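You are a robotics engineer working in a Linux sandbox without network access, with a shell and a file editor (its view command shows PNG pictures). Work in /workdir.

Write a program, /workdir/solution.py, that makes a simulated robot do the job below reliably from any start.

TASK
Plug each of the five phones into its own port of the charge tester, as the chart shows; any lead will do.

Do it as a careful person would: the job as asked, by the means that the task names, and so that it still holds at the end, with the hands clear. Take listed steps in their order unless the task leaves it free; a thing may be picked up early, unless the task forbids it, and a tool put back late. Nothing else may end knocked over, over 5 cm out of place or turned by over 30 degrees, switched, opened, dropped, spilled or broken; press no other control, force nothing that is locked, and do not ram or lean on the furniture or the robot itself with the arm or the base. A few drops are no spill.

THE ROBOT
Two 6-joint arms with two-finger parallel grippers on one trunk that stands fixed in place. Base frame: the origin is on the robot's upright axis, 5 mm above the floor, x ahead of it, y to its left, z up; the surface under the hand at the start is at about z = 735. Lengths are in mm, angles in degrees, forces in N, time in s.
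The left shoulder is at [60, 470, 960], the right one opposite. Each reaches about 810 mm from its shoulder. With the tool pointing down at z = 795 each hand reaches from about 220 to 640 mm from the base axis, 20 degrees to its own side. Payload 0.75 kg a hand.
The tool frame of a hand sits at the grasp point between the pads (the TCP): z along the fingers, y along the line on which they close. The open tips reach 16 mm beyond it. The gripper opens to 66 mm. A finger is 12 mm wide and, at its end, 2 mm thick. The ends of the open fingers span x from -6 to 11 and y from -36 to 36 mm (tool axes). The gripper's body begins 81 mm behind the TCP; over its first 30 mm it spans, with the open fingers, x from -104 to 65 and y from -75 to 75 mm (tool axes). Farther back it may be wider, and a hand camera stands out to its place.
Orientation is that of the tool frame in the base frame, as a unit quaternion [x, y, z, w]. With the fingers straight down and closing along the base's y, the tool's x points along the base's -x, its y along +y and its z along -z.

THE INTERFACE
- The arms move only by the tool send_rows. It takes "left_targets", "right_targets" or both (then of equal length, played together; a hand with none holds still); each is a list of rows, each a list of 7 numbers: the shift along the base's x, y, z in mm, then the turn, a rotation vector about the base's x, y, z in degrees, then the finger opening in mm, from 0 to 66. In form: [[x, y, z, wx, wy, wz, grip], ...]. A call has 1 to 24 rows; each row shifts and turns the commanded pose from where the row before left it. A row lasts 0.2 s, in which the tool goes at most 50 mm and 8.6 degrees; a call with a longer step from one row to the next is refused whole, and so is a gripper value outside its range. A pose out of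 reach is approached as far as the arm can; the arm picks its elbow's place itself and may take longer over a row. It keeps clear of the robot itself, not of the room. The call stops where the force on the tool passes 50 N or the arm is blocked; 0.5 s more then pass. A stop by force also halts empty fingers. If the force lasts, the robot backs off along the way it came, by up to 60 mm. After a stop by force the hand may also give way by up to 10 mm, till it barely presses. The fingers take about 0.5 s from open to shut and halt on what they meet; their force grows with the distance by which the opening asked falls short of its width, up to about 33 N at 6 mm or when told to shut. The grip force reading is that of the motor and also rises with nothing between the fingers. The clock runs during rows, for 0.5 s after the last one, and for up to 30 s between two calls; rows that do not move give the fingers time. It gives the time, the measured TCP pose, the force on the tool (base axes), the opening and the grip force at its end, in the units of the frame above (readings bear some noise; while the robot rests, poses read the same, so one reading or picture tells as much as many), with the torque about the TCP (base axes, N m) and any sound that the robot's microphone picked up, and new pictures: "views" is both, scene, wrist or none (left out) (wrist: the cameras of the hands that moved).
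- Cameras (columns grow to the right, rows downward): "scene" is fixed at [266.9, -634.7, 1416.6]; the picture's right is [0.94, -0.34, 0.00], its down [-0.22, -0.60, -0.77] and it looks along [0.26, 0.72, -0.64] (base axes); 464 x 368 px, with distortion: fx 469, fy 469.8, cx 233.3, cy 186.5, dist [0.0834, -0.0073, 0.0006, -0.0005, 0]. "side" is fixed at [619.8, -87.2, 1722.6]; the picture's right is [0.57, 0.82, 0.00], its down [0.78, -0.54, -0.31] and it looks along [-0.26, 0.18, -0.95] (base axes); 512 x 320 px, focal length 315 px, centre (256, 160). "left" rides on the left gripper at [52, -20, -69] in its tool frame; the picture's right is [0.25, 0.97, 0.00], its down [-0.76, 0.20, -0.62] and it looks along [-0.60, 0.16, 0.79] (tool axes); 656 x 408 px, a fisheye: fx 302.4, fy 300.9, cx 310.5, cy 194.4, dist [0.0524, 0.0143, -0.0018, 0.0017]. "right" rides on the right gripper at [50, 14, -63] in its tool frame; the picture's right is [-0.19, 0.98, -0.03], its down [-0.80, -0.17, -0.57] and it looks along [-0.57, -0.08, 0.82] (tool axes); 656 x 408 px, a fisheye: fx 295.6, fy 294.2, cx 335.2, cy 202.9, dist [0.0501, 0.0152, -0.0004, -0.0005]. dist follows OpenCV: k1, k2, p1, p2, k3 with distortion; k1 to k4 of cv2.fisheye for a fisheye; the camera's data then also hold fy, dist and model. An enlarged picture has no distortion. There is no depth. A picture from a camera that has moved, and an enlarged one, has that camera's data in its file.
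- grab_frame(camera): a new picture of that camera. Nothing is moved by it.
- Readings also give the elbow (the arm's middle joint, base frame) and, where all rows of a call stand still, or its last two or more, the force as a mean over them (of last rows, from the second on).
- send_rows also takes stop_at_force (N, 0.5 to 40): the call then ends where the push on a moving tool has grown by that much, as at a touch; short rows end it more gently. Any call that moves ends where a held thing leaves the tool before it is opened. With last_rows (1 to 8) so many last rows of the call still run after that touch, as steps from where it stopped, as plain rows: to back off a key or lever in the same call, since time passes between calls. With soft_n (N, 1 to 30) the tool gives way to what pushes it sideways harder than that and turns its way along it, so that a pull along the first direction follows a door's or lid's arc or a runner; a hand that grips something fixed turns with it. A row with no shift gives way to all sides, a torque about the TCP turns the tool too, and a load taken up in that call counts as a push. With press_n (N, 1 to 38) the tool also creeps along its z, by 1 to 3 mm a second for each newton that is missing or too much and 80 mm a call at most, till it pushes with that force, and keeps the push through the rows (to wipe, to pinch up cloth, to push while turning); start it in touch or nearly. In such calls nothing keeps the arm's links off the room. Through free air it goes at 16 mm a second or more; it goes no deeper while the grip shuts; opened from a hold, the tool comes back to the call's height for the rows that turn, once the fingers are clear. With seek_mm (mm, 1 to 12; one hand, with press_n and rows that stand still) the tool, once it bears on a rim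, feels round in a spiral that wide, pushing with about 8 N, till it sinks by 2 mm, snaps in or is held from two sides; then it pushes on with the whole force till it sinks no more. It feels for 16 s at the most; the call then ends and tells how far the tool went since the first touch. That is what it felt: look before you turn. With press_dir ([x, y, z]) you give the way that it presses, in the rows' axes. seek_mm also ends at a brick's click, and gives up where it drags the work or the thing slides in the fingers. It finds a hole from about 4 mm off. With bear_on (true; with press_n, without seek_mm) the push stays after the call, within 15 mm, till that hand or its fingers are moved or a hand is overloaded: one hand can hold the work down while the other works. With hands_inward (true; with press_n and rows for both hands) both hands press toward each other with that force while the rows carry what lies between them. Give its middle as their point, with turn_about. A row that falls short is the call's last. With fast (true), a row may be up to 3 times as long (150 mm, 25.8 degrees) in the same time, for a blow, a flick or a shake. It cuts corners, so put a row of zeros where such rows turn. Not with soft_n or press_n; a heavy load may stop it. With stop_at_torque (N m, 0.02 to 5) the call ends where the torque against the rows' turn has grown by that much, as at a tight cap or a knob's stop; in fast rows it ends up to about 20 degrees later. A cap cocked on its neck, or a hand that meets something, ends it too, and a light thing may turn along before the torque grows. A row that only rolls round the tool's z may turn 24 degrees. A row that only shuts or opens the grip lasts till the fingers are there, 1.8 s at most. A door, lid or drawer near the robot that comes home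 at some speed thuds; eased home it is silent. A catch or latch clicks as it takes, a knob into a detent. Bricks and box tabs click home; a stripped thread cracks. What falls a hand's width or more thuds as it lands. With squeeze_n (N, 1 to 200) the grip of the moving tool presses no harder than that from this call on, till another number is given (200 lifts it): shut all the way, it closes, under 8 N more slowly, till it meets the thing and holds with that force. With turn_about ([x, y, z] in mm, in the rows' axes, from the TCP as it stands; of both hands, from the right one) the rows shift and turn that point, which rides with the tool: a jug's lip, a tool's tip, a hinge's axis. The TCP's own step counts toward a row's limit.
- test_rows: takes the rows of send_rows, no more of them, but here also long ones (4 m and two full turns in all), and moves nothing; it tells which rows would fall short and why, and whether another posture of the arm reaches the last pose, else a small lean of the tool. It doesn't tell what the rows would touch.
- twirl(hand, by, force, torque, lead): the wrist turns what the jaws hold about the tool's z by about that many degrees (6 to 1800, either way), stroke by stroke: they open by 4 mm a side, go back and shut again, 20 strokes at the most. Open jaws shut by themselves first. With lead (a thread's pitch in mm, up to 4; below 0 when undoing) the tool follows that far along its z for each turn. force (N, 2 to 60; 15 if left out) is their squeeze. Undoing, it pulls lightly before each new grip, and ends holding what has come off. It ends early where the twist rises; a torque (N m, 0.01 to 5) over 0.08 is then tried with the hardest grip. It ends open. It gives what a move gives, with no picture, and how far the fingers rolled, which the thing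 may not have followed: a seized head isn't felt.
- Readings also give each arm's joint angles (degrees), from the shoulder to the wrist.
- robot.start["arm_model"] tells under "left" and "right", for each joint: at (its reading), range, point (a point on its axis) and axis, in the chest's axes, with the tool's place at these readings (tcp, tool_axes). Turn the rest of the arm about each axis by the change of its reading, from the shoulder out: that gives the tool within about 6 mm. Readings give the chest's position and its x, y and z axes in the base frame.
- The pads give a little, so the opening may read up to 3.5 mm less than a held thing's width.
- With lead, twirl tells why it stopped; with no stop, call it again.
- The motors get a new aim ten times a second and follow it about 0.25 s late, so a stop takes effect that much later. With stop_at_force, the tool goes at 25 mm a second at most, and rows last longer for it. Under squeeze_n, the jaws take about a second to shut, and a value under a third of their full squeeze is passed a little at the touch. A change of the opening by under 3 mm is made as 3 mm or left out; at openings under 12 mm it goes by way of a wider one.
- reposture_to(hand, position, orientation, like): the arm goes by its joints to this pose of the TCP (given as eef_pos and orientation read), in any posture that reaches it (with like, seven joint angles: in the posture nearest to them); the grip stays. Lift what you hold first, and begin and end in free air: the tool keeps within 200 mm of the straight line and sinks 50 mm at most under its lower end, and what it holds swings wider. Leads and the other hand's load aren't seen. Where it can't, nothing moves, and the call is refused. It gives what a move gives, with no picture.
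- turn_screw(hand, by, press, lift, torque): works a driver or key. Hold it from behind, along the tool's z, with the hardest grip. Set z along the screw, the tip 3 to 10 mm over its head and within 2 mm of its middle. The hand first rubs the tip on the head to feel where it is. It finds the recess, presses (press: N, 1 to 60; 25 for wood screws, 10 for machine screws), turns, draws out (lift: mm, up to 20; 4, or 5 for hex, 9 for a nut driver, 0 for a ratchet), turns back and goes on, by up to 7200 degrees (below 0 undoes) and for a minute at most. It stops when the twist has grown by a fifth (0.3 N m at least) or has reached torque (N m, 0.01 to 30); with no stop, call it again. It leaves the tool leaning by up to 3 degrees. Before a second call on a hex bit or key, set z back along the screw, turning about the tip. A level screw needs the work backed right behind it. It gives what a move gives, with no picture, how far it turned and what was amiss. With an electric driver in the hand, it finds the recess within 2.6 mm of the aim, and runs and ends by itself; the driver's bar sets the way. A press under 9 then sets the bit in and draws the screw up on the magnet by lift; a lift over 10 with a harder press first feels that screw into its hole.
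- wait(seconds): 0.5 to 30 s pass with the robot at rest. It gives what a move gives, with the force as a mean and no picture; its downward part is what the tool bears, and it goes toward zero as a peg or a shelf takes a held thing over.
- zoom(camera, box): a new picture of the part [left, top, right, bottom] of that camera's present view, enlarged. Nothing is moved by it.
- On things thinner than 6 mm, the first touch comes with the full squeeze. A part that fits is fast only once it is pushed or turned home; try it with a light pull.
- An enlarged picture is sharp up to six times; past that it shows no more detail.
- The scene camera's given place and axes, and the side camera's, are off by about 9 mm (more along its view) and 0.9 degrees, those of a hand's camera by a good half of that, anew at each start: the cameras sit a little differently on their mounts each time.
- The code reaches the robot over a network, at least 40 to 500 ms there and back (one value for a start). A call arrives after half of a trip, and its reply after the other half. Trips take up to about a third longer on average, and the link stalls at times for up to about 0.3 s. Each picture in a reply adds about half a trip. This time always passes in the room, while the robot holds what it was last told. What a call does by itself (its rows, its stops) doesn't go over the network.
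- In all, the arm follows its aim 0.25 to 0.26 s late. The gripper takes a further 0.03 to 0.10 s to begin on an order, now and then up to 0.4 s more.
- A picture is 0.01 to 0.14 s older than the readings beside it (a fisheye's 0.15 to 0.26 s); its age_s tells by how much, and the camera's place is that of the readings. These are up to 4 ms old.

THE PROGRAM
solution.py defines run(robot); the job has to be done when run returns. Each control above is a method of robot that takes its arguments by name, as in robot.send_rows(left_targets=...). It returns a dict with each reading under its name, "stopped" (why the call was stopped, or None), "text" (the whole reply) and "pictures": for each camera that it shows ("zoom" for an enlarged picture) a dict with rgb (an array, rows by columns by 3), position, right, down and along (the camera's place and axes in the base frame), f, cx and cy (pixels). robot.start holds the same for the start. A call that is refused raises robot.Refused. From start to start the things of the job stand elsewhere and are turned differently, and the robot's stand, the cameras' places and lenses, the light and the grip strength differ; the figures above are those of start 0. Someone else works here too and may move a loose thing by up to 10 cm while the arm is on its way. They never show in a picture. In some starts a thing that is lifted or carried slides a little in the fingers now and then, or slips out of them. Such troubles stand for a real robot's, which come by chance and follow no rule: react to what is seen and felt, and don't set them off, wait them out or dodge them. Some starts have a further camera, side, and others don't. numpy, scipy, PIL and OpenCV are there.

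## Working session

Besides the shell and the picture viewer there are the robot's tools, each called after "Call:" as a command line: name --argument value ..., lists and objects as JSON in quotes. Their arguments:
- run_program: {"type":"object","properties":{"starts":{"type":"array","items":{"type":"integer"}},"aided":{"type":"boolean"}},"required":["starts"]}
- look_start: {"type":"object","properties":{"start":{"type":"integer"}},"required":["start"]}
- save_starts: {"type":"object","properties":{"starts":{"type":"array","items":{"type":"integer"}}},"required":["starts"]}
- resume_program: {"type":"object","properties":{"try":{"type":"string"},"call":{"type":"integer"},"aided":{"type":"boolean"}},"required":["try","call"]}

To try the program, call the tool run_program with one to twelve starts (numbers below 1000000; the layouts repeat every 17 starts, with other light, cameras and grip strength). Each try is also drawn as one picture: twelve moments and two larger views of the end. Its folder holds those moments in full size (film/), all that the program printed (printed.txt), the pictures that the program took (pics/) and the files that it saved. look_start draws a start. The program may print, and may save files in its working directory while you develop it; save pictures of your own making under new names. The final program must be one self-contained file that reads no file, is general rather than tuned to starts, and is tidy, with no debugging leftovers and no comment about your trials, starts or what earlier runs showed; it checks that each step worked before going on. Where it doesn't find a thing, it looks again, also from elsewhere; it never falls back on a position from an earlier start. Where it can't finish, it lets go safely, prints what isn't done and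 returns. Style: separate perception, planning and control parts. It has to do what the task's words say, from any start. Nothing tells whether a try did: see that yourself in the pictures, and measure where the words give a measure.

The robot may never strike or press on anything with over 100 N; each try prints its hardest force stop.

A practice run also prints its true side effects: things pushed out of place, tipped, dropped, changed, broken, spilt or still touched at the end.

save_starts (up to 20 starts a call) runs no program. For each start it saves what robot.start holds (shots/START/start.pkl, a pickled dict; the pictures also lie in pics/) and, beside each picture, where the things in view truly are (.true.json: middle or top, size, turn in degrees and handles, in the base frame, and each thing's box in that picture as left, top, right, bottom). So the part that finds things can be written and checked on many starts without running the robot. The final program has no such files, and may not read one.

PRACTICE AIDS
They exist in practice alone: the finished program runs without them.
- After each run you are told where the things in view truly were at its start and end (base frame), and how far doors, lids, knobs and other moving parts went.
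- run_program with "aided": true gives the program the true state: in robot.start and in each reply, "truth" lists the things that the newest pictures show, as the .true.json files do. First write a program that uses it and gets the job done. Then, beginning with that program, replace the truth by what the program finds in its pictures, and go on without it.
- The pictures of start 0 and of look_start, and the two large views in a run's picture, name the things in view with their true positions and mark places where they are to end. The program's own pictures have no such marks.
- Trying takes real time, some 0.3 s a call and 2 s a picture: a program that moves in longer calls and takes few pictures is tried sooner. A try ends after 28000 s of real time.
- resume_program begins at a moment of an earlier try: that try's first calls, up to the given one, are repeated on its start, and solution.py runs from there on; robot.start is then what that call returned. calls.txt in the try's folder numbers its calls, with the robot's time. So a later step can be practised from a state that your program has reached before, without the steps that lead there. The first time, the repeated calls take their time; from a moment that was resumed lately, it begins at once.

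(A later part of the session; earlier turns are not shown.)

```bash
cd /workdir && cat src/e_plan.py
```

```text
# ======================================================================================================================
# Planning
# ======================================================================================================================

LEANS = (28, 22, 34, 16, 40, 45, 10)
BODY_GRIP = -3
COVER_COST, HINDRANCE_COST, OUT_OF_REACH_COST, FAILURE_COST = 8, 6, 5, 2.5


def exposure(frames, cord, doubt):
    """How surely, from 0 to 1, a cord passes where the fingers would close on plugs in given poses."""
    x, y, z = np.moveaxis((cord - frames[..., None, :3, 3]) @ frames[..., :3, :3], -1, 0)
    distances = np.hypot(x - np.clip(x, -30, -2), y) - np.interp(z, (0, 10), (4, 10)) - 0.4 * doubt
    return np.clip(1 - distances.min(-1) / doubt, 0, 1)


def hanging_course(plug, socket, table):
    """Where a plug's cord will hang once it is plugged in."""
    part = np.linspace(0, 1, 25)[:, None]
    start, bend = apply(socket.frame, [(-31, 0, 0), (-75, 0, 0)])
    course = (1 - part) ** 2 * start + 2 * part * (1 - part) * bend + part ** 2 * plug.pivot
    course[:, 2] = table + sag(np.linalg.norm((course - start)[:, :2], axis=1))
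    return course


@dataclass(eq=False)
class Pinch:
    """A way of taking a lying plug by its body or cord. The spot is a pose on the table, in the plug's frame."""
    plug: Plug
    part: str
    spot: np.ndarray
    width: float
    lean: float

    def tool(self, frame):
        """The tool's pose while it holds the plug in a level pose."""
        return frame @ self.spot @ hand_pose((0, 0, 0), 0, self.lean)

    def gaps(self):
        """The free room for the fingers to the left and to the right."""
        x, y, _ = apply(inverse(self.spot), self.plug.marks).T
        beside = y[(x > -1.5 - 7 * np.tan(np.radians(self.lean + 11))) & (x < 10.5)]
        return np.array([np.sort(np.r_[np.abs(beside[beside * side > 0]) - self.width / 2, [16] * 3])[2]
                         for side in (1, -1)])

    @property
    def leeways(self):
        return np.clip((self.gaps - 2.5) / 2, 1.5, 5)

    @property
    def opening(self):
        return self.width + self.leeways.sum()

    def landing(self, table):
        """The tool's pose when the open fingers stand on the table."""
        flat = level((*self.plug.place[:2], table + self.plug.half[2]), heading_of(self.plug.frame))
        return self.tool(flat) @ pose((0, self.leeways @ (0.5, -0.5), 0))

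    @property
    def risk(self):
        return np.interp(self.gaps - 3 * (self.part == "cord"), (1.5, 3.5, 5.5, 9), (8, 5, 1.3, 0)).sum()


def body_pinches(plug, leans=LEANS):
    return [Pinch(plug, "body", pose((along, 0, -plug.half[2])), 2 * plug.half[1], lean)
            for along in (BODY_GRIP, -7, 0) for lean in leans]


def cord_pinches(plug, index):
    place = (*plug.cord[index, :2], plug.place[2] - plug.half[2])
    heading = bearing(plug.cord[index - 2] - plug.cord[index + 1])
    return [Pinch(plug, "cord", inverse(plug.frame) @ level(place, heading + turn), 2 * PlugShape.CORD, lean)
            for turn in (0, 180) for lean in (12, 0, 25, 38)]


def shifts(plug, rig):
    """Ways to lay a plug down before the rig, about as its cord would turn it.

    Gives the poses to which it is carried, those in which it comes to rest and how unsure each way is.
    """
    spots = apply(rig.frame, grid(np.arange(-190, -40, 14.0), np.arange(*rig.span, 12.0), (0,)))
    spots[:, 2] = rig.table + plug.half[2]
    for other in rig.sockets:
        if other.lead == plug.colour:
            spots = spots[np.linalg.norm(spots - other.frame[:3, 3], axis=1) < 330]
    spots, turns = np.repeat(spots, 3, 0), np.tile((0, -20, 20), len(spots))
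    headings = bearing(spots - plug.pivot) + wrap(heading_of(plug.frame) - bearing(plug.place - plug.pivot)) / 2 + turns
    rests = np.array([level(spot, heading) for spot, heading in zip(spots, headings)])
    pushed = np.linalg.norm(plug.place - plug.pivot) - np.linalg.norm(spots - plug.pivot, axis=1)
    askew = np.abs(wrap(headings - heading_of(rig.frame))) - 50
    way = np.linalg.norm(spots - plug.place, axis=1)
    return rests, rests, way / 150 + np.abs(turns) / 40 + pushed.clip(0) / 30 + askew.clip(0) / 40


def tows(plug, spot):
    """Ways to drag a plug backwards by a spot of its cord, in the same form. It trails behind like a cart."""
    grip = (plug.frame @ spot)[:3, 3]
    length, carried, rests, doubts = np.linalg.norm(plug.place - grip), [], [], []
    for turn, way in itertools.product((0, -30, 30, -55, 55), (30, 45, 60, 80)):
        heading = bearing(plug.place - grip) + turn
        shift = apply(level((0, 0, 0), heading), (-way, 0, 0))
        lag = 2 * np.degrees(np.arctan(np.tan(np.radians(turn) / 2) * np.exp(-way / length)))
        place = apply(level(grip + shift, heading - lag), (length, 0, plug.half[2]))
        carried.append(pose(shift) @ plug.frame)
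        rests.append(level(place, heading_of(plug.frame) + turn - lag))
        doubts.append(way / 100 + length / 200)
    return np.array(carried), np.array(rests), np.array(doubts)


def obstacles(rig):
    """Points on the fronts of the tester and the racks, and on the plugs in them."""
    across = np.arange(*rig.span, 6.0)
    points = [apply(rig.frame, np.c_[behind, across, rig.table - rig.frame[2, 3] + height])
              for behind, height in (rig.front(across, part) for part in (0.1, 0.4, 0.65, 1))]
    return np.vstack(points + [apply(socket.frame, grid((-38, -24, -12), (-7, 0, 7), (-4, 4)))
                               for socket in rig.sockets if socket.lead])


def hand_is_clear(tool, opening, points):
    """Whether neither the fingers nor the gripper's body and camera touch any of some points."""
    fingers = Solid(np.vstack([grid(xs, (-opening / 2 - thick, opening / 2 + thick), (z,))
                               for xs, thick, z in (((-2, 8), 2, 16), ((-13, 14), 15, -14), ((-25, 25), 35, -81))]))
    body = Solid(grid((-104, 75), (-75, 75), (-75, -200)))
    points = apply(inverse(tool), points)
    return min(fingers.distance(points).min(), body.distance(points).min()) > 2


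class Crossings:
    """Tells how much the cord of each loose plug, once that is plugged in, would hinder each of the others."""

    def __init__(self, wishes, table):
        self.plugs = list(wishes)
        self.frames = np.array([plug.frame for plug in wishes])
        self.courses = np.array([hanging_course(plug, socket, table) for plug, socket in wishes.items()])
        self.others = 1 - np.eye(len(wishes))
        mouths = np.array([socket.frame @ pose((-25, 0, -20)) for socket in wishes.values()])
        self.at_mouths = exposure(mouths, self.courses[:, None], 10) * self.others
        self.costs = self.at_mouths + HINDRANCE_COST * exposure(self.frames, self.courses[:, None], 18) * self.others

    def hindrance(self, plug):
        return self.costs[self.plugs.index(plug)].sum()

    @staticmethod
    def tangle(costs):
        """The hindrance that remains when the plug that hinders least always goes first."""
        left, total = np.ones(costs.shape[:-1]), 0
        for _ in range(costs.shape[-1]):
            sums = np.where(left, (costs * left[..., None, :]).sum(-1), np.inf)
            np.put_along_axis(left, sums.argmin(-1)[..., None], 0, -1)
            total = total + sums.min(-1)
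        return total

    def change(self, plug, rests):
        """How much more hindrance there would be with a plug in each of some other poses."""
        index, costs = self.plugs.index(plug), np.tile(self.costs, (len(rests), 1, 1))
        covered = exposure(rests[:, None], self.courses, 18) * self.others[index]
        costs[:, :, index] = self.at_mouths[:, index] + HINDRANCE_COST * covered
        cords = np.linspace(rests[:, :3, 3], plug.pivot, 25, axis=1)
        lying = exposure(self.frames, cords[:, None], 14) @ self.others[index]
        return self.tangle(costs) - self.tangle(self.costs) + 0.2 * covered.sum(1) + 3 * lying


@dataclass
class Step:
    """Take a plug and plug it into its socket, or, given a goal for the tool, bring it to rest in a better pose."""
    cost: float
    arm: object
    pinch: Pinch
    socket: Socket
    goal: np.ndarray = None
    rest: np.ndarray = None

    @property
    def places(self):
        frames = (self.pinch.plug.frame, self.pinch.plug.frame @ self.pinch.spot, self.rest)
        return [frame[:3, 3] for frame in frames if frame is not None]


class Planner:
    def __init__(self, arms, rig, bench, pairs):
        self.arms, self.rig, self.bench, self.pairs = arms, rig, bench, pairs
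        self.servers = {socket: self.find_servers(socket) for socket in rig.sockets}
        self.failures, self.moves, self.bound = collections.Counter(), collections.Counter(), {}

    def find_servers(self, socket):
        """Each (arm, lean) with which a plug gets into a socket."""
        for socket.skew in range(6):
            servers = [(arm, lean) for arm in self.arms for lean in LEANS if arm.model.reaches(
                *(socket.frame @ socket.entry(arm.side) @ hand_pose((x, 0, -4), 0, lean) for x in (-45, -12)))]
            if servers:
                break
        return servers

    def arms_for(self, place):
        return sorted(self.arms, key=lambda arm: -arm.side * place[1])

    def bind(self, colour, socket):
        self.bound[colour] = next(pair for pair in self.pairs if socket in pair)

    def wishes(self):
        """The socket for each loose plug. Leads that are not yet bound go to the phones in the order in which they lie."""
        plugs, leads = self.bench.loose_plugs(), dict(self.bound)
        colours = sorted({plug.colour for plug in plugs} - set(leads))
        pairs = [pair for pair in self.pairs if pair not in leads.values()]

        def way(colour, phone):
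            ends = [plug for plug in plugs if plug.colour == colour]
            middle = np.mean([plug.cord[-8:] for plug in ends], (0, 1))
            return np.sum((middle - phone.frame[:3, 3]) ** 2) - 1e6 * sum(plug.merit for plug in ends)

        costs = np.reshape([way(colour, phone) for colour in colours for _, phone in pairs], (len(colours), len(pairs)))
        leads.update({colours[i]: pairs[j] for i, j in zip(*linear_sum_assignment(costs))})
        return {plug: socket for plug in plugs for socket in leads.get(plug.colour, ()) if socket.kind is plug.kind}

    def cover(self, frames):
        return COVER_COST * sum(exposure(frames, cord, 10) for cord in self.bench.hanging.values())

    def price(self, pinch):
        spot = raised(pinch.plug.frame @ pinch.spot, 4)
        crossing = sum(exposure(spot, other.cord, 6) for other in self.bench.loose_plugs() if other is not pinch.plug)
        return pinch.risk + self.cover(spot) + 2 * crossing + FAILURE_COST * self.failures[str(pinch.plug), pinch.part]

    def takers(self, pinches, servers=None):
        """Each (price, arm, pinch) that can be carried out, the safest first."""
        points = obstacles(self.rig)
        for price, pinch in sorted(zip(map(self.price, pinches), pinches), key=lambda pair: round(2 * pair[0])):
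            landing = pinch.landing(self.rig.table)
            for arm in self.arms_for(pinch.plug.place):
                if ((servers is None or (arm, pinch.lean) in servers) and arm.model.reaches(raised(landing, 80), landing)
                        and hand_is_clear(landing, pinch.opening, points)):
                    yield price, arm, pinch

    def plugging(self, plug, socket):
        return next((Step(*taker, socket) for taker in self.takers(body_pinches(plug), self.servers[socket])), None)

    def remoteness(self, frames, socket):
        """How far poses of a plug are from the easy reach of the arms that serve its socket."""
        excess = np.min([arm.model.span(frames @ hand_pose((BODY_GRIP, 0, -4), 0, lean)) - arm.model.stretch
                         for arm, lean in self.servers[socket]], 0)
        return np.interp(excess, (-65, -45, -15, 400), (0, 0.7, OUT_OF_REACH_COST, OUT_OF_REACH_COST + 16))

    def awkwardness(self, plug, socket, rests):
        """How hard it would be to plug a plug in from each of some poses."""
        marks = self.bench.marks[(plug.off_cord(self.bench.marks) > 6)
                                 & (np.abs(apply(inverse(plug.frame), self.bench.marks) / (26, 14, 99)).max(1) > 1)]
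        axes = rests[:, None, :3, 3] + rests[:, None, :3, 0] * np.array([[-12], [0], [8]])
        room = KDTree(marks).query(axes)[0].min(1)
        return np.interp(room, (10, 18, 30), (7, 2, 0)) + self.cover(rests) + self.remoteness(rests, socket)

    def can_plug_from(self, rest, socket):
        return any(arm.model.reaches(raised(tool, 80), tool) and hand_is_clear(tool, 26, obstacles(self.rig))
                   for arm, lean in self.servers[socket] for tool in [rest @ hand_pose((BODY_GRIP, 0, -4), 0, lean)])

    def best_way(self, takers, socket, carried, rests, costs):
        """The cheapest of some ways to move a plug that can be carried out, as (cost, step)."""
        best = np.inf, None
        for index in np.argsort(costs):
            if costs[index] >= best[0]:
                break
            for price, arm, pinch in takers:
                goal = pinch.tool(carried[index])
                if arm.model.reaches(raised(goal, 60), goal) and hand_is_clear(goal, 26, obstacles(self.rig)):
                    cost = costs[index] + price - takers[0][0]
                    if not self.can_plug_from(rests[index], socket):
                        cost += max(OUT_OF_REACH_COST - self.remoteness(rests[index], socket), 0)
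                    best = min(best, (cost, Step(price, arm, pinch, socket, goal, rests[index])), key=lambda way: way[0])
                    break
        return best

    def improvements(self, plug, socket, crossings, trouble):
        """Steps that leave a plug with less trouble than it has or causes where it lies."""
        spots = sorted((cord_pinches(plug, index) for index in range(3, 16)),
                       key=lambda pinches: self.price(pinches[0]) + np.linalg.norm(pinches[0].spot[:3, 3]) / 100)
        for pinches in [body_pinches(plug, (22, 10, 34, 0, 42))] + spots[:5:2]:
            takers = list(itertools.islice(self.takers(pinches), 7))
            if takers:
                by_cord = pinches[0].part == "cord"
                carried, rests, doubts = tows(plug, pinches[0].spot) if by_cord else shifts(plug, self.rig)
                costs = doubts + self.awkwardness(plug, socket, rests) + crossings.change(plug, rests)
                costs += by_cord * self.cover(carried @ pinches[0].spot @ pose((0, 0, 8))) / 2
                cost, step = self.best_way(takers, socket, carried, rests, np.where(costs < trouble - 1, costs, np.inf))
                if cost < trouble - 1:
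                    step.cost += 2.5 + self.moves[str(plug)] - np.interp(trouble - cost, (0, 4, 15), (0, 1.2, 1.6))
                    yield cost, step

    def setting_down(self, arm, pinch, socket):
        """The step that lays a held plug on a free spot, or None."""
        carried, rests, doubts = shifts(pinch.plug, self.rig)
        costs = doubts + self.awkwardness(pinch.plug, socket, rests)
        return self.best_way([(0, arm, pinch)], socket, carried, rests, costs)[1]

    def next_step(self):
        """Plug in what is safe to take and hinders no other plug. Plugs that have to change arms are passed on while
        there is room; others are only moved to make way where nothing is easy."""
        wishes = self.wishes()
        if not wishes:
            return None
        crossings = Crossings(wishes, self.rig.table)
        direct = {plug: self.plugging(plug, socket) for plug, socket in wishes.items()}
        steps = [replace(step, cost=step.cost + crossings.hindrance(plug)) for plug, step in direct.items() if step]

        def rank(step):
            plug = step.pinch.plug
            return step.cost + 0.4 * (not self.bench.is_fresh(plug.place)) + np.interp(plug.merit, (0.33, 0.42), (4, 0))

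        for plug, socket in wishes.items():
            if not direct[plug]:
                trouble = max(self.remoteness(plug.frame, socket), OUT_OF_REACH_COST) + 3
                steps += [replace(step, cost=step.cost + cost - 2.7)
                          for cost, step in self.improvements(plug, socket, crossings, trouble)]
        if min(map(rank, steps), default=np.inf) > 1.6:
            steps += [step for plug, socket in wishes.items() if direct[plug]
                      for _, step in self.improvements(plug, socket, crossings, direct[plug].cost)]
        return min(steps, key=rank, default=None)
```

```bash
cd /workdir && cat src/f_arm.py src/g_survey.py
```

```text
# ======================================================================================================================
# Control: one arm with its gripper and camera
# ======================================================================================================================

def camera_pose(picture):
    frame = pose(picture["position"])
    frame[:3, :3] = Rotation.from_matrix(np.array([picture[key] for key in ("right", "down", "along")]).T).as_matrix()
    return frame


class Arm:
    """Moves a tool to true poses, making up for the sag and the friction of the soft joints."""
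    STIFFNESS = np.radians([60, 265, 227, 78, 37, 10.4])
    FRICTION = np.array([0.135, 0.2, 0.48, 0.3, 0.26, 0.28])
    FRICTION_BY_LOAD = np.array([0, 0.08, 0, 0, 0, 0])
    SAG_BY_LOAD = np.array([0, 0.145, 0.15, 0.8, 0.3, 0])

    def __init__(self, robot, name):
        self.robot, self.name, self.side = robot, name, 1 if name == "left" else -1
        self.chain = Chain(robot.start["arm_model"][name], np.round(robot.start["chest position"]))
        self.model, self.heard = TrueArm(self.chain), ""
        self.take_in(robot.start)
        self.command, self.opening, self.parked = self.reading, 66.0, False
        self.learnt = np.zeros((2, 6))
        self.lens = robot.grab_frame(camera=name)["pictures"][name]
        self.given_mount = self.mount = inverse(self.reading) @ camera_pose(self.lens)

    def take_in(self, reply):
        """Note the readings; the pose refines the joint angles, which are rounded coarsely."""
        self.reading = pose(reply[self.name + "_eef_pos"])
        self.reading[:3, :3] = Rotation.from_quat(reply[self.name + "_orientation"]).as_matrix()
        angles = np.array(reply[self.name + "_joint angles"])[Chain.JOINTS]
        self.angles = self.refined(angles, self.reading)
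        self.width = reply[self.name + "_gripper_width"]
        self.heard += "".join(line for line in reply["text"].splitlines() if line.startswith("heard"))

    def refined(self, angles, *readings):
        trust = len(readings) / np.repeat([0.12, 0.06], 3) ** 2
        error = np.mean([difference(reading, self.chain.forward(angles)) for reading in readings], 0)
        jacobian = self.chain.jacobian(angles)
        weighted = jacobian.T * trust
        return angles + np.linalg.solve(weighted @ jacobian + np.eye(6) / 0.03 ** 2, weighted @ error)

    @property
    def tool(self):
        return self.model.tool(self.angles)

    @property
    def aim(self):
        """The joint angles that the motors are told to hold."""
        aim = self.chain.solve(self.command, self.angles)
        return self.angles if aim is None else aim

    def lead(self, angles, direction):
        """How far each motor's aim has to lie ahead of its joint while that moves in a given direction."""
        load = self.chain.weight(angles)
        friction = self.FRICTION + self.FRICTION_BY_LOAD * np.abs(load) + self.learnt[1]
        return direction * friction - self.SAG_BY_LOAD * load + self.learnt[0]

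    def send(self, rows, **options):
        self.parked = False
        for first in range(0, len(rows), 24):
            part = [[*map(float, row), float(self.opening)] for row in rows[first:first + 24]]
            reply = self.robot.send_rows(**{self.name + "_targets": part}, **options)
            self.take_in(reply)
            if reply["stopped"]:
                self.command = self.chain.forward(self.angles + self.lead(self.angles, 0))
                raise Trouble(f"the {self.name} arm was stopped: {reply['stopped']}")
            for row in part:
                place = self.command[:3, 3] + row[:3]
                self.command = pose(turn=row[3:6]) @ self.command
                self.command[:3, 3] = place

    def drive(self, aims, rest=3):
        """Give the motors one aim after another, then let the arm settle."""
        frames = [self.command] + [self.chain.forward(aim) for aim in aims]
        rows = []
        for before, after in zip(frames, frames[1:]):
            row = difference(after, before)
            count = int(max(np.linalg.norm(row[:3]) / 45, np.linalg.norm(row[3:]) / 8)) + 1
            rows += [row / count] * count
        self.send(rows + [np.zeros(6)] * rest)

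    def move(self, *targets, step=25.0):
        """Go through true poses along straight lines, by so many mm a row."""
        path = self.model.path(self.angles, targets, step)
        if path is None:
            raise Trouble(f"the {self.name} arm cannot reach")
        aims, lead, before = [], self.aim - self.angles, self.angles
        travel = np.zeros(6)
        for angles in path:
            change = angles - before
            travel = np.where(change * travel > 0, travel + change, change)
            lead = np.where(np.abs(travel) > 0.03, self.lead(angles, np.sign(travel)), lead)
            aims.append(angles + lead)
            before = angles
        self.drive(aims)
        miss = np.clip(path[-1] - self.angles, -0.3, 0.3) * (np.abs(travel) > 0.3)
        self.learnt += 0.15 * np.array([miss, miss * np.sign(travel)])

    def grip(self, opening):
        self.opening = opening
        self.send([np.zeros(6)] * 3)

    def park(self):
        """Rise, go aside and tell the robot the commanded pose afresh, since rows can only shift it."""
        rest = pose((340, self.side * 380, 1040)) @ DOWN
        self.send([(-5, self.side * 5, 25, 0, 0, 0)] * int(np.ceil((900 - self.tool[2, 3]) / 25)))
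        if self.model.path(self.angles, [rest], 35):
            self.move(rest, step=35)
        self.take_in(self.robot.reposture_to(hand=self.name, position=rest[:3, 3].tolist(), orientation=[0, 1, 0, 0],
                                             like=self.robot.start[self.name + "_joint angles"]))
        self.command, self.parked = rest, True

    def look(self, place, half):
        """An enlarged view of the square round a place that spans 2 * half pixels of the fisheye picture."""
        x, y, z = apply(inverse(self.tool @ self.mount), place)
        angle = np.arctan2(np.hypot(x, y), z)
        bent = angle * np.polyval([*self.lens["dist"][::-1], 1], angle ** 2) * unit(np.array([x, y]))
        middle = bent * (self.lens["f"], self.lens["fy"]) + (self.lens["cx"], self.lens["cy"])
        u, v = (int(n) for n in np.clip(middle, half, np.array(self.lens["rgb"].shape[1::-1]) - half))
        picture = self.robot.zoom(camera=self.name, box=[u - half, v - half, u + half, v + half])["pictures"]["zoom"]
        self.angles = self.refined(self.angles, camera_pose(picture) @ inverse(self.given_mount))
        return View(picture, self.tool @ self.mount, self.tool)


class Glide:
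    """Advances a tool along a line. No joint rests or turns back on the way, so its friction stays taken up, and
    what the tool is off at one halt can be made up for on the way to the next."""
    LEAST_RATE = np.array([0.012, 0.015, 0.025, 0.04, 0.04, 0.04])
    MOST_LAG = 6.6

    def __init__(self, arm, way, spot=CORNER):
        self.arm, self.way, self.spot = arm, np.array(way, float), spot
        self.trim, self.push = np.zeros(6), np.zeros(6)

    def solve(self, target, distance):
        angles = self.arm.model.solve(pose(self.way * distance) @ target, self.arm.angles, room=-1)
        if angles is None:
            raise Trouble(f"the {self.arm.name} arm cannot reach")
        return angles

    def run(self, target, distance, direction, rows, push):
        goal = self.solve(target, distance) + self.extra * min(distance, 0)
        aims = np.linspace(self.goal + self.push, goal + push, rows + 1)[1:]
        self.goal, self.push = goal, push
        self.arm.drive(aims + self.arm.lead(goal, direction * self.signs) + self.trim)

    def back_off(self, target, distance, rows=4):
        """Take up a place so far short of a pose."""
        rates = self.solve(target, 0) - self.solve(target, -1)
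        self.signs = np.where(rates < 0, -1, 1)
        self.extra = self.signs * np.maximum(self.LEAST_RATE - np.abs(rates), 0)
        self.goal = self.arm.angles
        self.run(target, -distance, -1, rows, 0)

    def advance(self, target, distance, rows=4, force=0):
        """Go on to so far beyond a pose, and push with a force (N) on what is met there."""
        torque = np.degrees(self.arm.chain.jacobian(self.arm.angles, self.spot)[:3]).T @ self.way * force / 1000
        self.run(target, distance, 1, rows, np.clip(torque / Arm.STIFFNESS, -self.MOST_LAG, self.MOST_LAG))

    def correct(self, share):
        self.trim += share * (self.goal - self.arm.angles)


# ======================================================================================================================
# Control: looking round
# ======================================================================================================================

def calibrate_camera(arm):
    """Find the camera's true place on the hand from how it sees the fingers."""
    for x, y in ((300, 120), (260, 200), (340, 60), (240, 100)):
        arm.move(hand_pose((x, arm.side * y, TABLE_GUESS + 120), 0, 0))
        views, openings = [], []
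        for opening in (26, 60):
            arm.grip(opening)
            views.append(arm.look(apply(arm.tool, (2, 0, 10)), 80 + opening))
            openings.append(arm.width)
        fit = find_fingers(views, openings)
        if fit.quality > 0.4:
            arm.mount, arm.opening = inverse(fit.frame) @ arm.mount, 66
            return
    raise Trouble(f"the {arm.name} camera does not make out its fingers")


def face(arm, place, heading, back, up, lean):
    """Bring the hand before a place, or as near to that as the arm reaches."""
    outward = np.degrees(np.arctan2(*(place - arm.chain.points[0])[1::-1]))
    for farther, part, less in ((0, 0, 0), (0, 0, 15), (0, 0.25, 0), (30, 0.3, 0), (60, 0.5, 0), (100, 0.65, 0),
                                (150, 0.8, 0), (200, 0.85, 0), (260, 0.9, 0)):
        turned = heading + part * (outward - heading)
        stance = apply(level(place, turned), (-back - farther, 0, min(up + 0.4 * farther + 50 * part, 170)))
        target = hand_pose(stance, turned, lean - less)
        if arm.model.reaches(target):
            return arm.move(target)
    raise Trouble(f"the {arm.name} arm gets no view of {np.round(place)}")


def seek_tester(arms):
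    """A first guess of the rig, from wherever one of the hands sees its ports."""
    for (x, y, heading), arm in itertools.product(((370, 70, 0), (390, 210, 10), (440, 80, -15), (310, 60, 0)), arms):
        arm.move(hand_pose((x, arm.side * y, TABLE_GUESS + 195), arm.side * heading, 38))
        ahead = level(arm.tool[:3, 3] * (1, 1, 0), arm.side * heading)
        ports = find_ports([arm.look(apply(ahead, (170, across, TABLE_GUESS + 40)), 110) for across in (-150, 0, 150)])
        arm.park()
        if ports:
            return Rig([each.model for each in arms], ports[0][1], ports[-1][1])
    raise Trouble("the tester's ports are nowhere to be seen")


def sight_ports(arm, rig):
    """Show an arm that is not yet calibrated all five ports, so that it cannot take one for another."""
    for stance in ((130, 140, 30), (170, 150, 38), (110, 100, 33)):
        face(arm, rig.frame[:3, 3], heading_of(rig.frame), *stance)
        ports = find_ports([arm.look(rig.frame[:3, 3], 120)])
        if ports:
            for socket, (view, place) in zip(rig.ports, ports):
                rig.note(arm, view, socket, place)
            return rig.adjust()
    raise Trouble(f"the {arm.name} camera does not find the tester's ports")


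def sight_sockets(arm, rig, place, spread):
    view = arm.look(place, 100)
    for socket in rig.sockets:
        fit = find_socket(view, socket, rig.scale(socket.kind), arm.width, spread)
        if fit:
            rig.note(arm, view, socket, fit.place)
    rig.adjust()


def sight_phones(arm, rig, colours, stance):
    for across in arm.side * np.array([140, 220, 300]):
        place = apply(rig.frame, (0, across, 0))
        face(arm, place, heading_of(rig.frame), *stance)
        view = arm.look(place, 110)
        for spot, colour in find_phones(view, rig):
            known = [phone for phone in rig.phones if np.linalg.norm(phone.frame[:3, 3] - spot) < 50]
            if not known:
                phone = rig.add_phone(apply(inverse(rig.frame), spot)[1])
                colours[phone] = colour
                rig.note(arm, view, phone, spot)
        rig.adjust()


def survey(arms):
    """Find the ports and the phones with their colours, and calibrate both arms on them."""
    rig, colours = seek_tester(arms), {}
    arms = sorted(arms, key=lambda arm: -arm.side * rig.frame[1, 3])
    for arm in arms:
        calibrate_camera(arm)
        sight_ports(arm, rig)
        for turn, back, up, lean, spread in ((-20, 100, 90, 35, 6), (10, 80, 70, 22, 5), (-30, 60, 35, 30, 4),
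                                             (0, 50, 20, 35, 3)):
            place = apply(rig.frame, (0, arm.side * 16, 0))
            face(arm, place, heading_of(rig.frame) + arm.side * turn, back, up, lean)
            sight_sockets(arm, rig, place, spread)
        sight_phones(arm, rig, colours, (85, 85, 22))
        arm.park()
    for stance, arm in itertools.product(((70, 50, 30), (100, 110, 18)), arms):
        if len(rig.phones) < 5:
            sight_phones(arm, rig, colours, stance)
            arm.park()
    if len(rig.phones) < 5:
        raise Trouble(f"only {len(rig.phones)} phones are to be seen")
    for arm in arms:
        for phone in [phone for phone in rig.phones if apply(inverse(rig.frame), phone.frame[:3, 3])[1] * arm.side > 0]:
            for turn, back, up, lean in ((-20, 60, 70, 12), (15, 45, 20, 30)):
                face(arm, phone.frame[:3, 3], heading_of(rig.frame) + arm.side * turn, back, up, lean)
                sight_sockets(arm, rig, phone.frame[:3, 3], 3)
        arm.park()
    return rig, colours


def sight_chart(arms, rig):
    for (across, height), arm in itertools.product(((60, 290), (180, 250), (-100, 330)), arms):
        place = apply(rig.frame, (220, across, 110))
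        face(arm, place, heading_of(rig.frame), 290, height - 150, 55)
        swatches = read_chart(arm.look(place, 130))
        arm.park()
        if swatches:
            return swatches
    raise Trouble("the chart cannot be read")


def look_down(arm, place, height, half):
    """A view of the table round a place, from nearly straight above."""
    for back, turn in itertools.product((0.3, 0.45, 0.6), (0, 25, 50, -30)):
        heading = -arm.side * turn
        target = hand_pose(apply(level(place, heading), (45 - back * height, 0, height - 80)), heading, 0)
        if arm.model.reaches(target):
            arm.move(target)
            return arm.look(place, half)
    raise Trouble(f"the {arm.name} arm gets no view of {np.round(place)}")
```

```bash
cd /workdir && cat src/h_handle.py src/i_job.py dev/debug.py dev/e12.py
```

```text
# ======================================================================================================================
# Control: handling a plug
# ======================================================================================================================

PAD_GIVE = 1.15


class Grasp:
    """Takes a plug off the table and keeps track of its pose in the fingers."""

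    def __init__(self, arm, rig, pinch):
        self.arm, self.rig, self.pinch, self.plug = arm, rig, pinch, pinch.plug
        self.hold = None

    def sight(self, views, spread):
        if self.pinch.part == "body":
            views.append(self.arm.look(self.plug.place, 80))
            frame = find_lying_plug(views, self.arm.width, self.plug, spread)
            if frame is None:
                raise NotThere(f"the {self.plug} does not lie as it seemed to")
            self.plug.frame = frame

    def land(self):
        """Set the open fingers down on the table to either side of the plug."""
        arm, table, views = self.arm, self.rig.table, []
        arm.opening = self.pinch.opening
        arm.move(raised(self.pinch.landing(table), 80), raised(self.pinch.landing(table), 50))
        self.sight(views, [3, 3, 0.5, 2, 2, 4, 0.005])
        glide = Glide(arm, (0, 0, -1))
        glide.back_off(self.pinch.landing(table), 30)
        glide.advance(self.pinch.landing(table), -17)
        glide.correct(0.8)
        self.sight(views, [1, 1, 1, 3, 3, 1, 0.005])
        landing = self.pinch.landing(table)
        glide.advance(landing, -11, rows=3)
        glide.correct(0.5)
        glide.advance(landing, 1.2)
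        if apply(arm.tool, CORNER)[2] > max(table + 2.5, self.plug.place[2] + 0.5):
            raise Trouble(f"a finger did not get down beside the {self.plug}")

    def close(self):
        self.arm.grip(0)
        excess = self.arm.width + PAD_GIVE - self.pinch.width
        if not -2 < excess < 0.8:
            raise Trouble(f"the fingers closed to {self.arm.width} mm, which is not the {self.plug}")
        if self.plug.kind is SLIM and self.pinch.part == "body":
            self.rig.slim_scales += [(self.arm.width + PAD_GIVE) / (2 * SLIM.plug.half[1])] * 2
            self.plug.scale = self.rig.scale(SLIM)
        seen = inverse(self.arm.tool) @ self.plug.frame
        pitch = -np.degrees(np.arcsin(self.plug.frame[2, 0]))
        self.hold = inverse(self.pinch.tool(np.eye(4))) @ pose(turn=(0, pitch, 0))
        self.hold[[0, 2], 3] = seen[[0, 2], 3]

    def lift(self):
        """Draw the plug out from under whatever hangs over it, and raise it."""
        behind = apply(inverse(self.rig.frame), self.plug.place)[0]
        drawn = pose(-self.rig.frame[:3, 0] * max(behind + 60, 10)) @ self.arm.tool
        self.arm.move(raised(self.arm.tool, 5), raised(drawn, 12), raised(drawn, 58), step=12)

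    def take(self):
        self.land()
        self.close()
        if self.pinch.part == "body":
            self.lift()

    def check(self, view):
        """See how the plug lies in the fingers now."""
        hold = find_held_plug(view, self.arm.width, self.plug, self.hold)
        if hold is None or self.arm.width < self.pinch.width - 3.5:
            raise Trouble(f"the {self.plug} has slipped in the fingers")
        self.hold = hold

    def lay_down(self, step):
        if self.pinch.part == "body":
            self.arm.move(raised(step.goal, 58), step=18)
            self.arm.move(raised(step.goal, 1.5), step=8)
        else:
            self.arm.move(raised(self.arm.tool, 8), raised(step.goal, 8), raised(step.goal, 4), step=6)
        self.plug.frame = step.rest

    def let_go(self):
        arm = self.arm
        if arm.opening == 0:
            arm.grip(max(arm.width, self.pinch.width) + 7)
        self.hold = None
        back = -arm.tool[:3, 2]
        arm.send([(*back * 8, 0, 0, 0)] * 3 + [(*back * 6 + (0, 0, 12), 0, 0, 0)] * 3 + [np.zeros(6)] * 2)


class Insertion:
    """Finds a socket's mouth with the nose of a held plug, and presses the plug home."""
    OFFSETS = grid(np.arange(-3, 3.1, 0.2), np.arange(-3, 3.1, 0.2))
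    CATCH = 0.95

    def __init__(self, grasp, socket):
        self.grasp, self.arm, self.socket = grasp, grasp.arm, socket
        self.mouth, self.touched = socket.frame.copy(), False
        self.length = socket.kind.plug.nose[0] * grasp.plug.scale
        self.glide = Glide(self.arm, socket.frame[:3, 0], self.tip[:3, 3])
        self.odds = (1 + (self.OFFSETS ** 2 / (0.8, 1.2)).sum(1)) ** -3.0

    @property
    def tip(self):
        return self.grasp.hold @ pose((self.socket.kind.plug.reach * self.grasp.plug.scale, 0, 0))

    @property
    def offset(self):
        """Where the nose's tip is, seen from the mouth."""
        return (inverse(self.mouth) @ self.arm.tool @ self.tip)[:3, 3]

    def tool_at(self, *offset):
        return self.mouth @ pose(offset) @ self.socket.entry(self.arm.side) @ inverse(self.tip)

    def lookout(self):
        """The tool's pose from which the camera sees most of the socket between the fingers."""
        rim = apply(self.mouth, self.socket.kind.rim.lines[0] * 1.5)
        return min((self.tool_at(-15, aside, -self.grasp.pinch.lean / 10) for aside in range(-9, 10)),
                   key=lambda tool: Fingers(self.arm.width).hide(self.arm.mount[:3, 3], apply(inverse(tool), rim)).sum())

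    def sight(self):
        """Measure the plug and the mouth in one picture. A phone may have slid along its rack."""
        view = self.arm.look(apply(self.arm.tool @ self.grasp.hold, (5, 0, 1)), 60)
        self.grasp.check(view)
        fit = find_socket(view, replace(self.socket, frame=self.mouth), self.grasp.plug.scale, self.arm.width, 1.5, 0.45)
        if fit and self.socket.kind is SLIM and (self.touched or abs(fit.place[2] - self.mouth[2, 3]) > 0.9):
            self.mouth[:3, 3] = view.on_level(view.project(fit.place), self.mouth[2, 3])
        elif fit:
            self.mouth[:3, 3] = fit.place
        return fit is not None

    def catches(self, offset):
        return 1 / (1 + (np.abs(self.OFFSETS - offset).max(1) / self.CATCH) ** 6)

    def touch(self):
        """Set the nose on the spot where the mouth most likely is."""
        aim = max(self.OFFSETS, key=lambda offset: self.catches(offset) @ self.odds)
        target = self.tool_at(0, *aim)
        self.glide.back_off(target, 16)
        for distance, share in ((-8, 0.8), (-3.5, 0.5)):
            self.glide.advance(target, distance)
            self.glide.correct(share)
        self.glide.advance(target, 1.5)
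        self.touched = True
        return target

    @property
    def slack(self):
        """How far a phone will slide before it meets its stop."""
        return max(0, apply(inverse(self.mouth), self.socket.frame[:3, 3])[0])

    def press(self, target, least):
        """Push on, the harder the deeper the nose is, until the plug snaps home. Tells whether the nose is in."""
        snaps, force, (depth, *entry) = self.arm.heard.count("snap"), 3, self.offset
        while force <= max(least, np.interp(depth - self.slack, (1, 2.4, 2.8), (8, 13, 33))):
            self.glide.advance(target, depth + 2.5, force=force)
            gain, depth = self.offset[0] - depth, self.offset[0]
            if self.arm.heard.count("snap") > snaps:
                self.glide.advance(target, depth + 1, rows=2, force=force + 2)
                break
            force += 5 * (gain < 1.2)
            if depth > self.slack + self.length + 6 or np.abs(self.offset[1:] - entry).max() > 3:
                break
        self.odds *= 1 - 0.85 * self.catches(self.offset[1:])
        self.glide.advance(target, self.offset[0])
        return self.arm.heard.count("snap") > snaps or (force > 33 and depth > self.slack + self.length - 2)

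    def carry_out(self):
        self.arm.move(self.tool_at(-38, 0, 22), step=18)
        self.arm.move(raised(self.lookout(), 20), self.lookout(), step=10)
        self.sight()
        for attempt in range(9):
            target = self.touch()
            if self.press(target, 18 if attempt % 3 == 2 else 0):
                return
            self.glide.back_off(target, 4, rows=8)
            self.arm.move(self.tool_at(-12, 0, 0), self.lookout(), step=4)
            self.sight()
        raise Trouble(f"the {self.grasp.plug} does not go into {self.socket.name}")


def sight_seat(arm, rig, socket):
    place = apply(socket.frame, (-18, 0, 0))
    arm.opening = 66
    face(arm, place, heading_of(socket.frame), 25, 50, 20)
    return find_seated_plug(arm.look(place, 70), socket, rig.scale(socket.kind))


def press_home(arm, lean, rig, socket, seat):
    """Take hold of a plug that stands out of its socket, and push it in."""
    plug = Plug(socket.kind, socket.lead, socket.frame, rig.scale(socket.kind))
    plug.frame = socket.frame @ socket.entry(arm.side) @ pose((seat[0, 3] - plug.half[0], 0, 0))
    grasp = Grasp(arm, rig, body_pinches(plug, [lean])[0])
    tool = grasp.pinch.tool(plug.frame)
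    arm.opening = grasp.pinch.width + 10
    arm.move(raised(tool, 45), raised(tool, 25))
    try:
        glide = Glide(arm, (0, 0, -1))
        glide.back_off(tool, 30)
        glide.advance(tool, -12)
        glide.correct(0.8)
        glide.advance(tool, 0)
        grasp.close()
        insertion = Insertion(grasp, socket)
        target = insertion.tool_at(0, 0, 0)
        insertion.glide.back_off(target, -insertion.offset[0])
        insertion.press(target, 33)
    finally:
        grasp.let_go()


# ======================================================================================================================
# The job
# ======================================================================================================================

class Job:
    MOST_STEPS = 40

    def __init__(self, arms):
        self.arms = arms
        self.rig, colours = survey(arms)
        order = match_colours(sight_chart(arms, self.rig), [colours[phone] for phone in self.rig.phones])
        self.pairs = [(port, self.rig.phones[index]) for port, index in zip(self.rig.ports, order)]
        for port, phone in self.pairs:
            phone.name = f"the phone for {port.name}"
        self.bench = Bench(self.rig)
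        self.planner = Planner(arms, self.rig, self.bench, self.pairs)
        self.steps = self.sweeps = 0

    @property
    def empty_sockets(self):
        return [socket for pair in self.pairs for socket in pair if not socket.lead]

    def use(self, arm):
        for other in self.arms:
            if other is not arm and not other.parked:
                other.park()
        return arm

    def look_at(self, place, height=270):
        arm = self.use(self.planner.arms_for(place)[0])
        arm.opening = 66
        place = np.r_[place[:2], self.rig.table]
        self.bench.take_in(look_down(arm, place, height, 120), arm.width, place)

    def sweep(self):
        """Look over the table before the rig, each time from other places."""
        behind, first, height = ((-85, 10, 290), (-170, 60, 290), (-50, 50, 230), (-130, -40, 240))[self.sweeps % 4]
        self.sweeps += 1
        for across in np.arange(self.rig.span[0] + first, self.rig.span[1] + 60, 120):
            self.look_at(apply(self.rig.frame, (behind, across, 0)), height)

    def next_step(self):
        """The best step, planned on new pictures of the places that it touches."""
        for looks in itertools.count():
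            step = self.planner.next_step()
            stale = [place for place in step.places[:3 if looks < 6 else 1] if not self.bench.is_fresh(place)] if step else []
            if not stale:
                return step
            self.look_at(stale[0])

    def put_back(self, grasp, socket):
        """Lay a plug that is still in the fingers on a free spot, unless its nose is in the socket."""
        arm, plug = grasp.arm, grasp.plug
        if grasp.hold is not None and arm.width > 6:
            plug.frame = arm.tool @ grasp.hold
            if np.linalg.norm(plug.place - socket.frame[:3, 3]) > plug.kind.plug.reach * plug.scale - 3:
                arm.send([(*self.rig.frame[:3, 0] * -3, 0, 0, 0)] * 4 + [(-2, 0, 6, 0, 0, 0)] * 4)
                if step := self.planner.setting_down(arm, grasp.pinch, socket):
                    grasp.lay_down(step)

    def check_seat(self, socket):
        """See whether a plug is home in a socket, and press it home if not. Tells whether all was well at once."""
        for attempt in range(4):
            arm, lean = min(self.planner.servers[socket], key=lambda server: server[0].parked)
            seat = sight_seat(self.use(arm), self.rig, socket)
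            socket.home = is_home(seat)
            if seat is None:
                socket.lead = None
                del self.bench.hanging[socket]
            if seat is None or socket.home or attempt == 3:
                return socket.home and attempt == 0
            print(f"Pressing the plug in {socket.name} home.")
            with contextlib.suppress(Trouble):
                press_home(arm, lean, self.rig, socket, seat)
            arm.park()

    def carry_out(self, step):
        arm, plug, socket = self.use(step.arm), step.pinch.plug, step.socket
        grasp, offered = Grasp(arm, self.rig, step.pinch), False
        self.steps += 1
        self.bench.watched.clear()
        try:
            grasp.take()
            self.planner.bind(plug.colour, socket)
            if step.goal is None:
                offered = True
                Insertion(grasp, socket).carry_out()
            else:
                self.planner.moves[str(plug)] += 1
                grasp.lay_down(step)
            grasp.let_go()
        except Trouble as trouble:
            print(f"Trying anew, since {trouble}.")
            self.planner.failures[str(plug), step.pinch.part] += 1
            if isinstance(trouble, NotThere):
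                self.bench.mistaken.append(plug.place)
            with contextlib.suppress(Trouble):
                self.put_back(grasp, socket)
            with contextlib.suppress(Trouble):
                grasp.let_go()
            arm.park()
        if offered:
            socket.lead, self.bench.hanging[socket] = plug.colour, hanging_course(plug, socket, self.rig.table)
            self.check_seat(socket)
        if socket.lead:
            self.bench.candidates.remove(plug)
        else:
            self.look_at(plug.place)

    def inspect(self):
        """Check every plug that was put in. Tells whether all were home."""
        for arm in self.arms:
            arm.heard = ""
        sockets = sorted((socket for socket in self.rig.sockets if socket.lead), key=lambda socket: socket.frame[1, 3])
        return all([self.check_seat(socket) for socket in sockets])

    def finish(self):
        while len(self.planner.wishes()) < len(self.empty_sockets) and self.sweeps < 2:
            self.sweep()
        while self.steps < self.MOST_STEPS and self.sweeps < 10:
            if not self.empty_sockets or any("pop" in arm.heard for arm in self.arms):
                self.steps += 3
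                if self.inspect() and not self.empty_sockets:
                    return
            elif step := self.next_step():
                self.carry_out(step)
            else:
                self.sweep()




# ---- debugging layer
import pickle, time, traceback, sys
np.set_printoptions(precision=2, suppress=True, linewidth=220)
LOG = []
def nview(): return sum(l['kind'] == 'view' for l in LOG)
def truth_near(p):
    T=[t for t in SPY.truth or [] if 'plug' in t['name']]
    if not T: return ''
    t=min(T,key=lambda t:np.linalg.norm(np.array(t['centre'])-p)); return t['name'][:4],t['centre'],t['yaw']+90,t['tilt']
def hook(owner, name):
    def deco(f):
        if owner is None:
            old = globals()[name]; globals()[name] = lambda *a, **k: f(old, *a, **k)
        else:
            old = getattr(owner, name); setattr(owner, name, lambda *a, **k: f(old, *a, **k))
    return deco
@hook(Arm, 'send')
def _(old, self, rows, **k):
    try: return old(self, rows, **k)
    finally: LOG.append(dict(kind='send', h=self.name, q=self.angles.copy(), aim=self.aim, width=self.width, F=SPY.last[self.name + '_contact_force'], M=SPY.last[self.name + '_wrist_torque'], ins=SPY.ins is not None, call=SPY.calls))
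@hook(Arm, 'look')
def _(old, self, place, half):
    v = old(self, place, half); v.index = nview()
    LOG.append(dict(kind='view', h=self.name, q=self.angles.copy(), png=cv2.imencode('.jpg', v.rgb.astype(np.uint8), [cv2.IMWRITE_JPEG_QUALITY, 97, cv2.IMWRITE_JPEG_SAMPLING_FACTOR, cv2.IMWRITE_JPEG_SAMPLING_FACTOR_444])[1], f=v.focal, c=v.centre,
                    camera=v.camera, tool=v.tool, width=self.width, tag=sys._getframe(2).f_code.co_name, truth=SPY.truth, place=np.array(place), index=v.index, call=SPY.calls))
    return v
def logfit(what, v, plug, frame, **k): LOG.append(dict(kind='fit', what=what, view=v.index, k=plug.kind.name, col=plug.colour, frame=frame.copy(), scale=plug.scale, **k))
def rel(a, b): return difference(inverse(a) @ b, np.eye(4))
@hook(None, 'find_plugs')
def _(old, v, *a):
    P = old(v, *a)
    for p in P: logfit('top', v, p, p.frame, text='%s %.2f' % (p.colour[:3], p.merit), merit=p.merit)
    print('  top', v.index, ' '.join('%s-%s:%.2f' % (p.colour[:3], p.kind.name[0], p.merit) for p in P)); return P
@hook(None, 'fit_plug')
def _(old, views, opening, plug, frame, spread):
    fit = old(views, opening, plug, frame, spread); SPY.fits.append(fit)
    return fit
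@hook(None, 'find_lying_plug')
def _(old, views, opening, plug, spread):
    SPY.fits = []; f = old(views, opening, plug, spread); q = max(f.quality for f in SPY.fits)
    logfit('lying', views[-1], plug, plug.frame if f is None else f, text='%.2f' % q, q=q, prior=plug.frame); print('   lying', views[-1].index, 'q %.2f/%d' % (q, len(SPY.fits)), None if f is None else rel(plug.frame, f))
    return f
@hook(None, 'find_held_plug')
def _(old, v, opening, plug, hold):
    SPY.fits = []; h = old(v, opening, plug, hold); q = max(f.quality for f in SPY.fits)
    logfit('held', v, plug, v.tool @ (hold if h is None else h), prior=v.tool @ hold, text='%.2f' % q, q=q)
    print('   held', v.index, 'q %.2f/%d' % (q, len(SPY.fits)), None if h is None else rel(hold, h), truth_near(v.tool[:3, 3])); return h
@hook(None, 'find_seated_plug')
def _(old, v, socket, scale):
    seat = old(v, socket, scale); back = pose((-socket.kind.plug.half[0] * scale, 0, 0)); home = socket.frame @ back
    logfit('seated', v, Plug(socket.kind, str(socket.lead), home, scale), socket.frame @ seat @ back if seat is not None else home, home=home, socket=socket.frame)
    print('   seat', v.index, socket.name, None if seat is None else difference(seat, np.eye(4)), is_home(seat)); return seat
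@hook(Grasp, 'land')
def _(old, g):
    try: old(g)
    finally: print('   landed %.1f' % (apply(g.arm.tool, CORNER)[2] - g.rig.table), 'miss', (inverse(g.plug.frame)[:3, :3] @ (apply(g.arm.tool, CORNER) - apply(g.pinch.landing(g.rig.table), CORNER)))[:2], 'plug z %.1f' % (g.plug.place[2] - g.plug.half[2] - g.rig.table))
@hook(Grasp, 'close')
def _(old, g):
    try: old(g)
    finally: print('   width', g.arm.width, 'excess %.2f' % (g.arm.width + PAD_GIVE - g.pinch.width))
@hook(Insertion, 'sight')
def _(old, s):
    m = s.mouth.copy(); r = old(s); print('   mouth', r, rel(m, s.mouth)[:3]); return r
@hook(Insertion, 'touch')
def _(old, s):
    SPY.ins = s; SPY.trail = []; t = old(s); print('   touch aim', (inverse(s.mouth) @ t @ s.tip)[1:3, 3], ' '.join(SPY.trail)); SPY.trail = []; return t
@hook(Insertion, 'press')
def _(old, s, *a):
    SPY.ins = s; SPY.trail = []; r = None
    try: r = old(s, *a); return r
    finally: print('   press', r, ' '.join(SPY.trail)); SPY.ins = None
@hook(Glide, 'advance')
def _(old, g, *a, **k):
    old(g, *a, **k)
    if SPY.ins: SPY.trail.append(('%dN' % k['force'] if k.get('force') else '') + '(%.1f %.1f %.1f)' % tuple(SPY.ins.offset) + '*' * ('snap' in SPY.last['text']))
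@hook(Job, 'carry_out')
def _(old, job, s):
    p = s.pinch; SPY.ins = None
    R = lambda F: '(%d,%d,%d)' % (*apply(inverse(job.rig.frame), F[:3, 3])[:2], wrap(heading_of(F) - heading_of(job.rig.frame)))
    print('STEP', job.steps, 'c%d v%d' % (SPY.calls, nview()), str(p.plug)[:-5], '%.2f' % p.plug.merit, R(p.plug.frame), s.arm.name[0], '%s@%d' % (p.part, p.spot[0, 3]), 'lean', p.lean, p.gaps.round(), 'cost %.1f' % s.cost, '->',
          s.socket.name.replace('the phone for port', 'phone') if s.rest is None else 'REST' + R(s.rest))
    b = job.bench
    LOG.append(dict(kind='step', n=job.steps, marks=b.marks.astype(np.float32), hanging={job.rig.sockets.index(k): v for k, v in b.hanging.items()}, leads=[k.lead for k in job.rig.sockets],
                    plugs=[dict(k=q.kind.name, colour=q.colour, frame=q.frame, scale=q.scale, merit=q.merit, cord=q.cord, marks=q.marks.astype(np.float32)) for q in b.loose_plugs()],
                    arrow=[(p.plug.frame @ p.spot)[:3, 3], s.socket.frame[:3, 3] if s.goal is None else apply(s.goal, CORNER)], failures=dict(job.planner.failures), moves=dict(job.planner.moves)))
    old(job, s)
class Spy:
    def __init__(s, robot): s.robot = robot; s.start = robot.start; s.Refused = robot.Refused; s.truth = robot.start.get('truth'); s.last = robot.start; s.calls = 0; s.ins = None; s.fits = []
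    def __getattr__(s, name):
        def call(**k):
            r = getattr(s.robot, name)(**k); s.calls += 1
            if r.get('truth'): s.truth = r['truth']
            if 'left_eef_pos' in r: s.last = r
            extra = [l for l in r['text'].split('\n') if name not in ('zoom', 'grab_frame') and not l.startswith(('t:', 'left_', 'right_', 'chest', 'stops so')) and 'joints allow' not in l and l != 'heard: snap']
            if extra: print('   [call %d]' % s.calls, extra)
            return r
        return call
def run(robot):
    global SPY
    SPY = Spy(robot); t = time.time()
    try: body(SPY)
    except Exception: traceback.print_exc(file=sys.stdout)
    finally: pickle.dump(({k: v for k, v in robot.start.items() if k != 'pictures'}, LOG), open('log.pkl', 'wb'))
    print('calls', SPY.calls, 'real %.0f cpu %.0f sim %.0f' % (time.time() - t, time.process_time(), SPY.last['t']))
    print(' ' * 3000)
def body(robot):
    arms=[Arm(robot,'left'),Arm(robot,'right')]
    for a in arms: a.park()
    job=Job(arms); rig=job.rig
    print('rig',rig.values[:7],'table %.1f'%rig.table,'chart',[int(apply(inverse(rig.frame),p.frame[:3,3])[1]) for _,p in job.pairs])
    LOG.append(dict(kind='rig',values=rig.values,errors=[a.model.errors for a in arms],mounts=[a.mount for a in arms]))
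    job.finish()
    for a in arms: a.park()
    print('RESULT empty',[s.name for s in rig.sockets if not s.home],'steps',job.steps,'sweeps',job.sweeps,[(a.lead,b.lead) for a,b in job.pairs])
```

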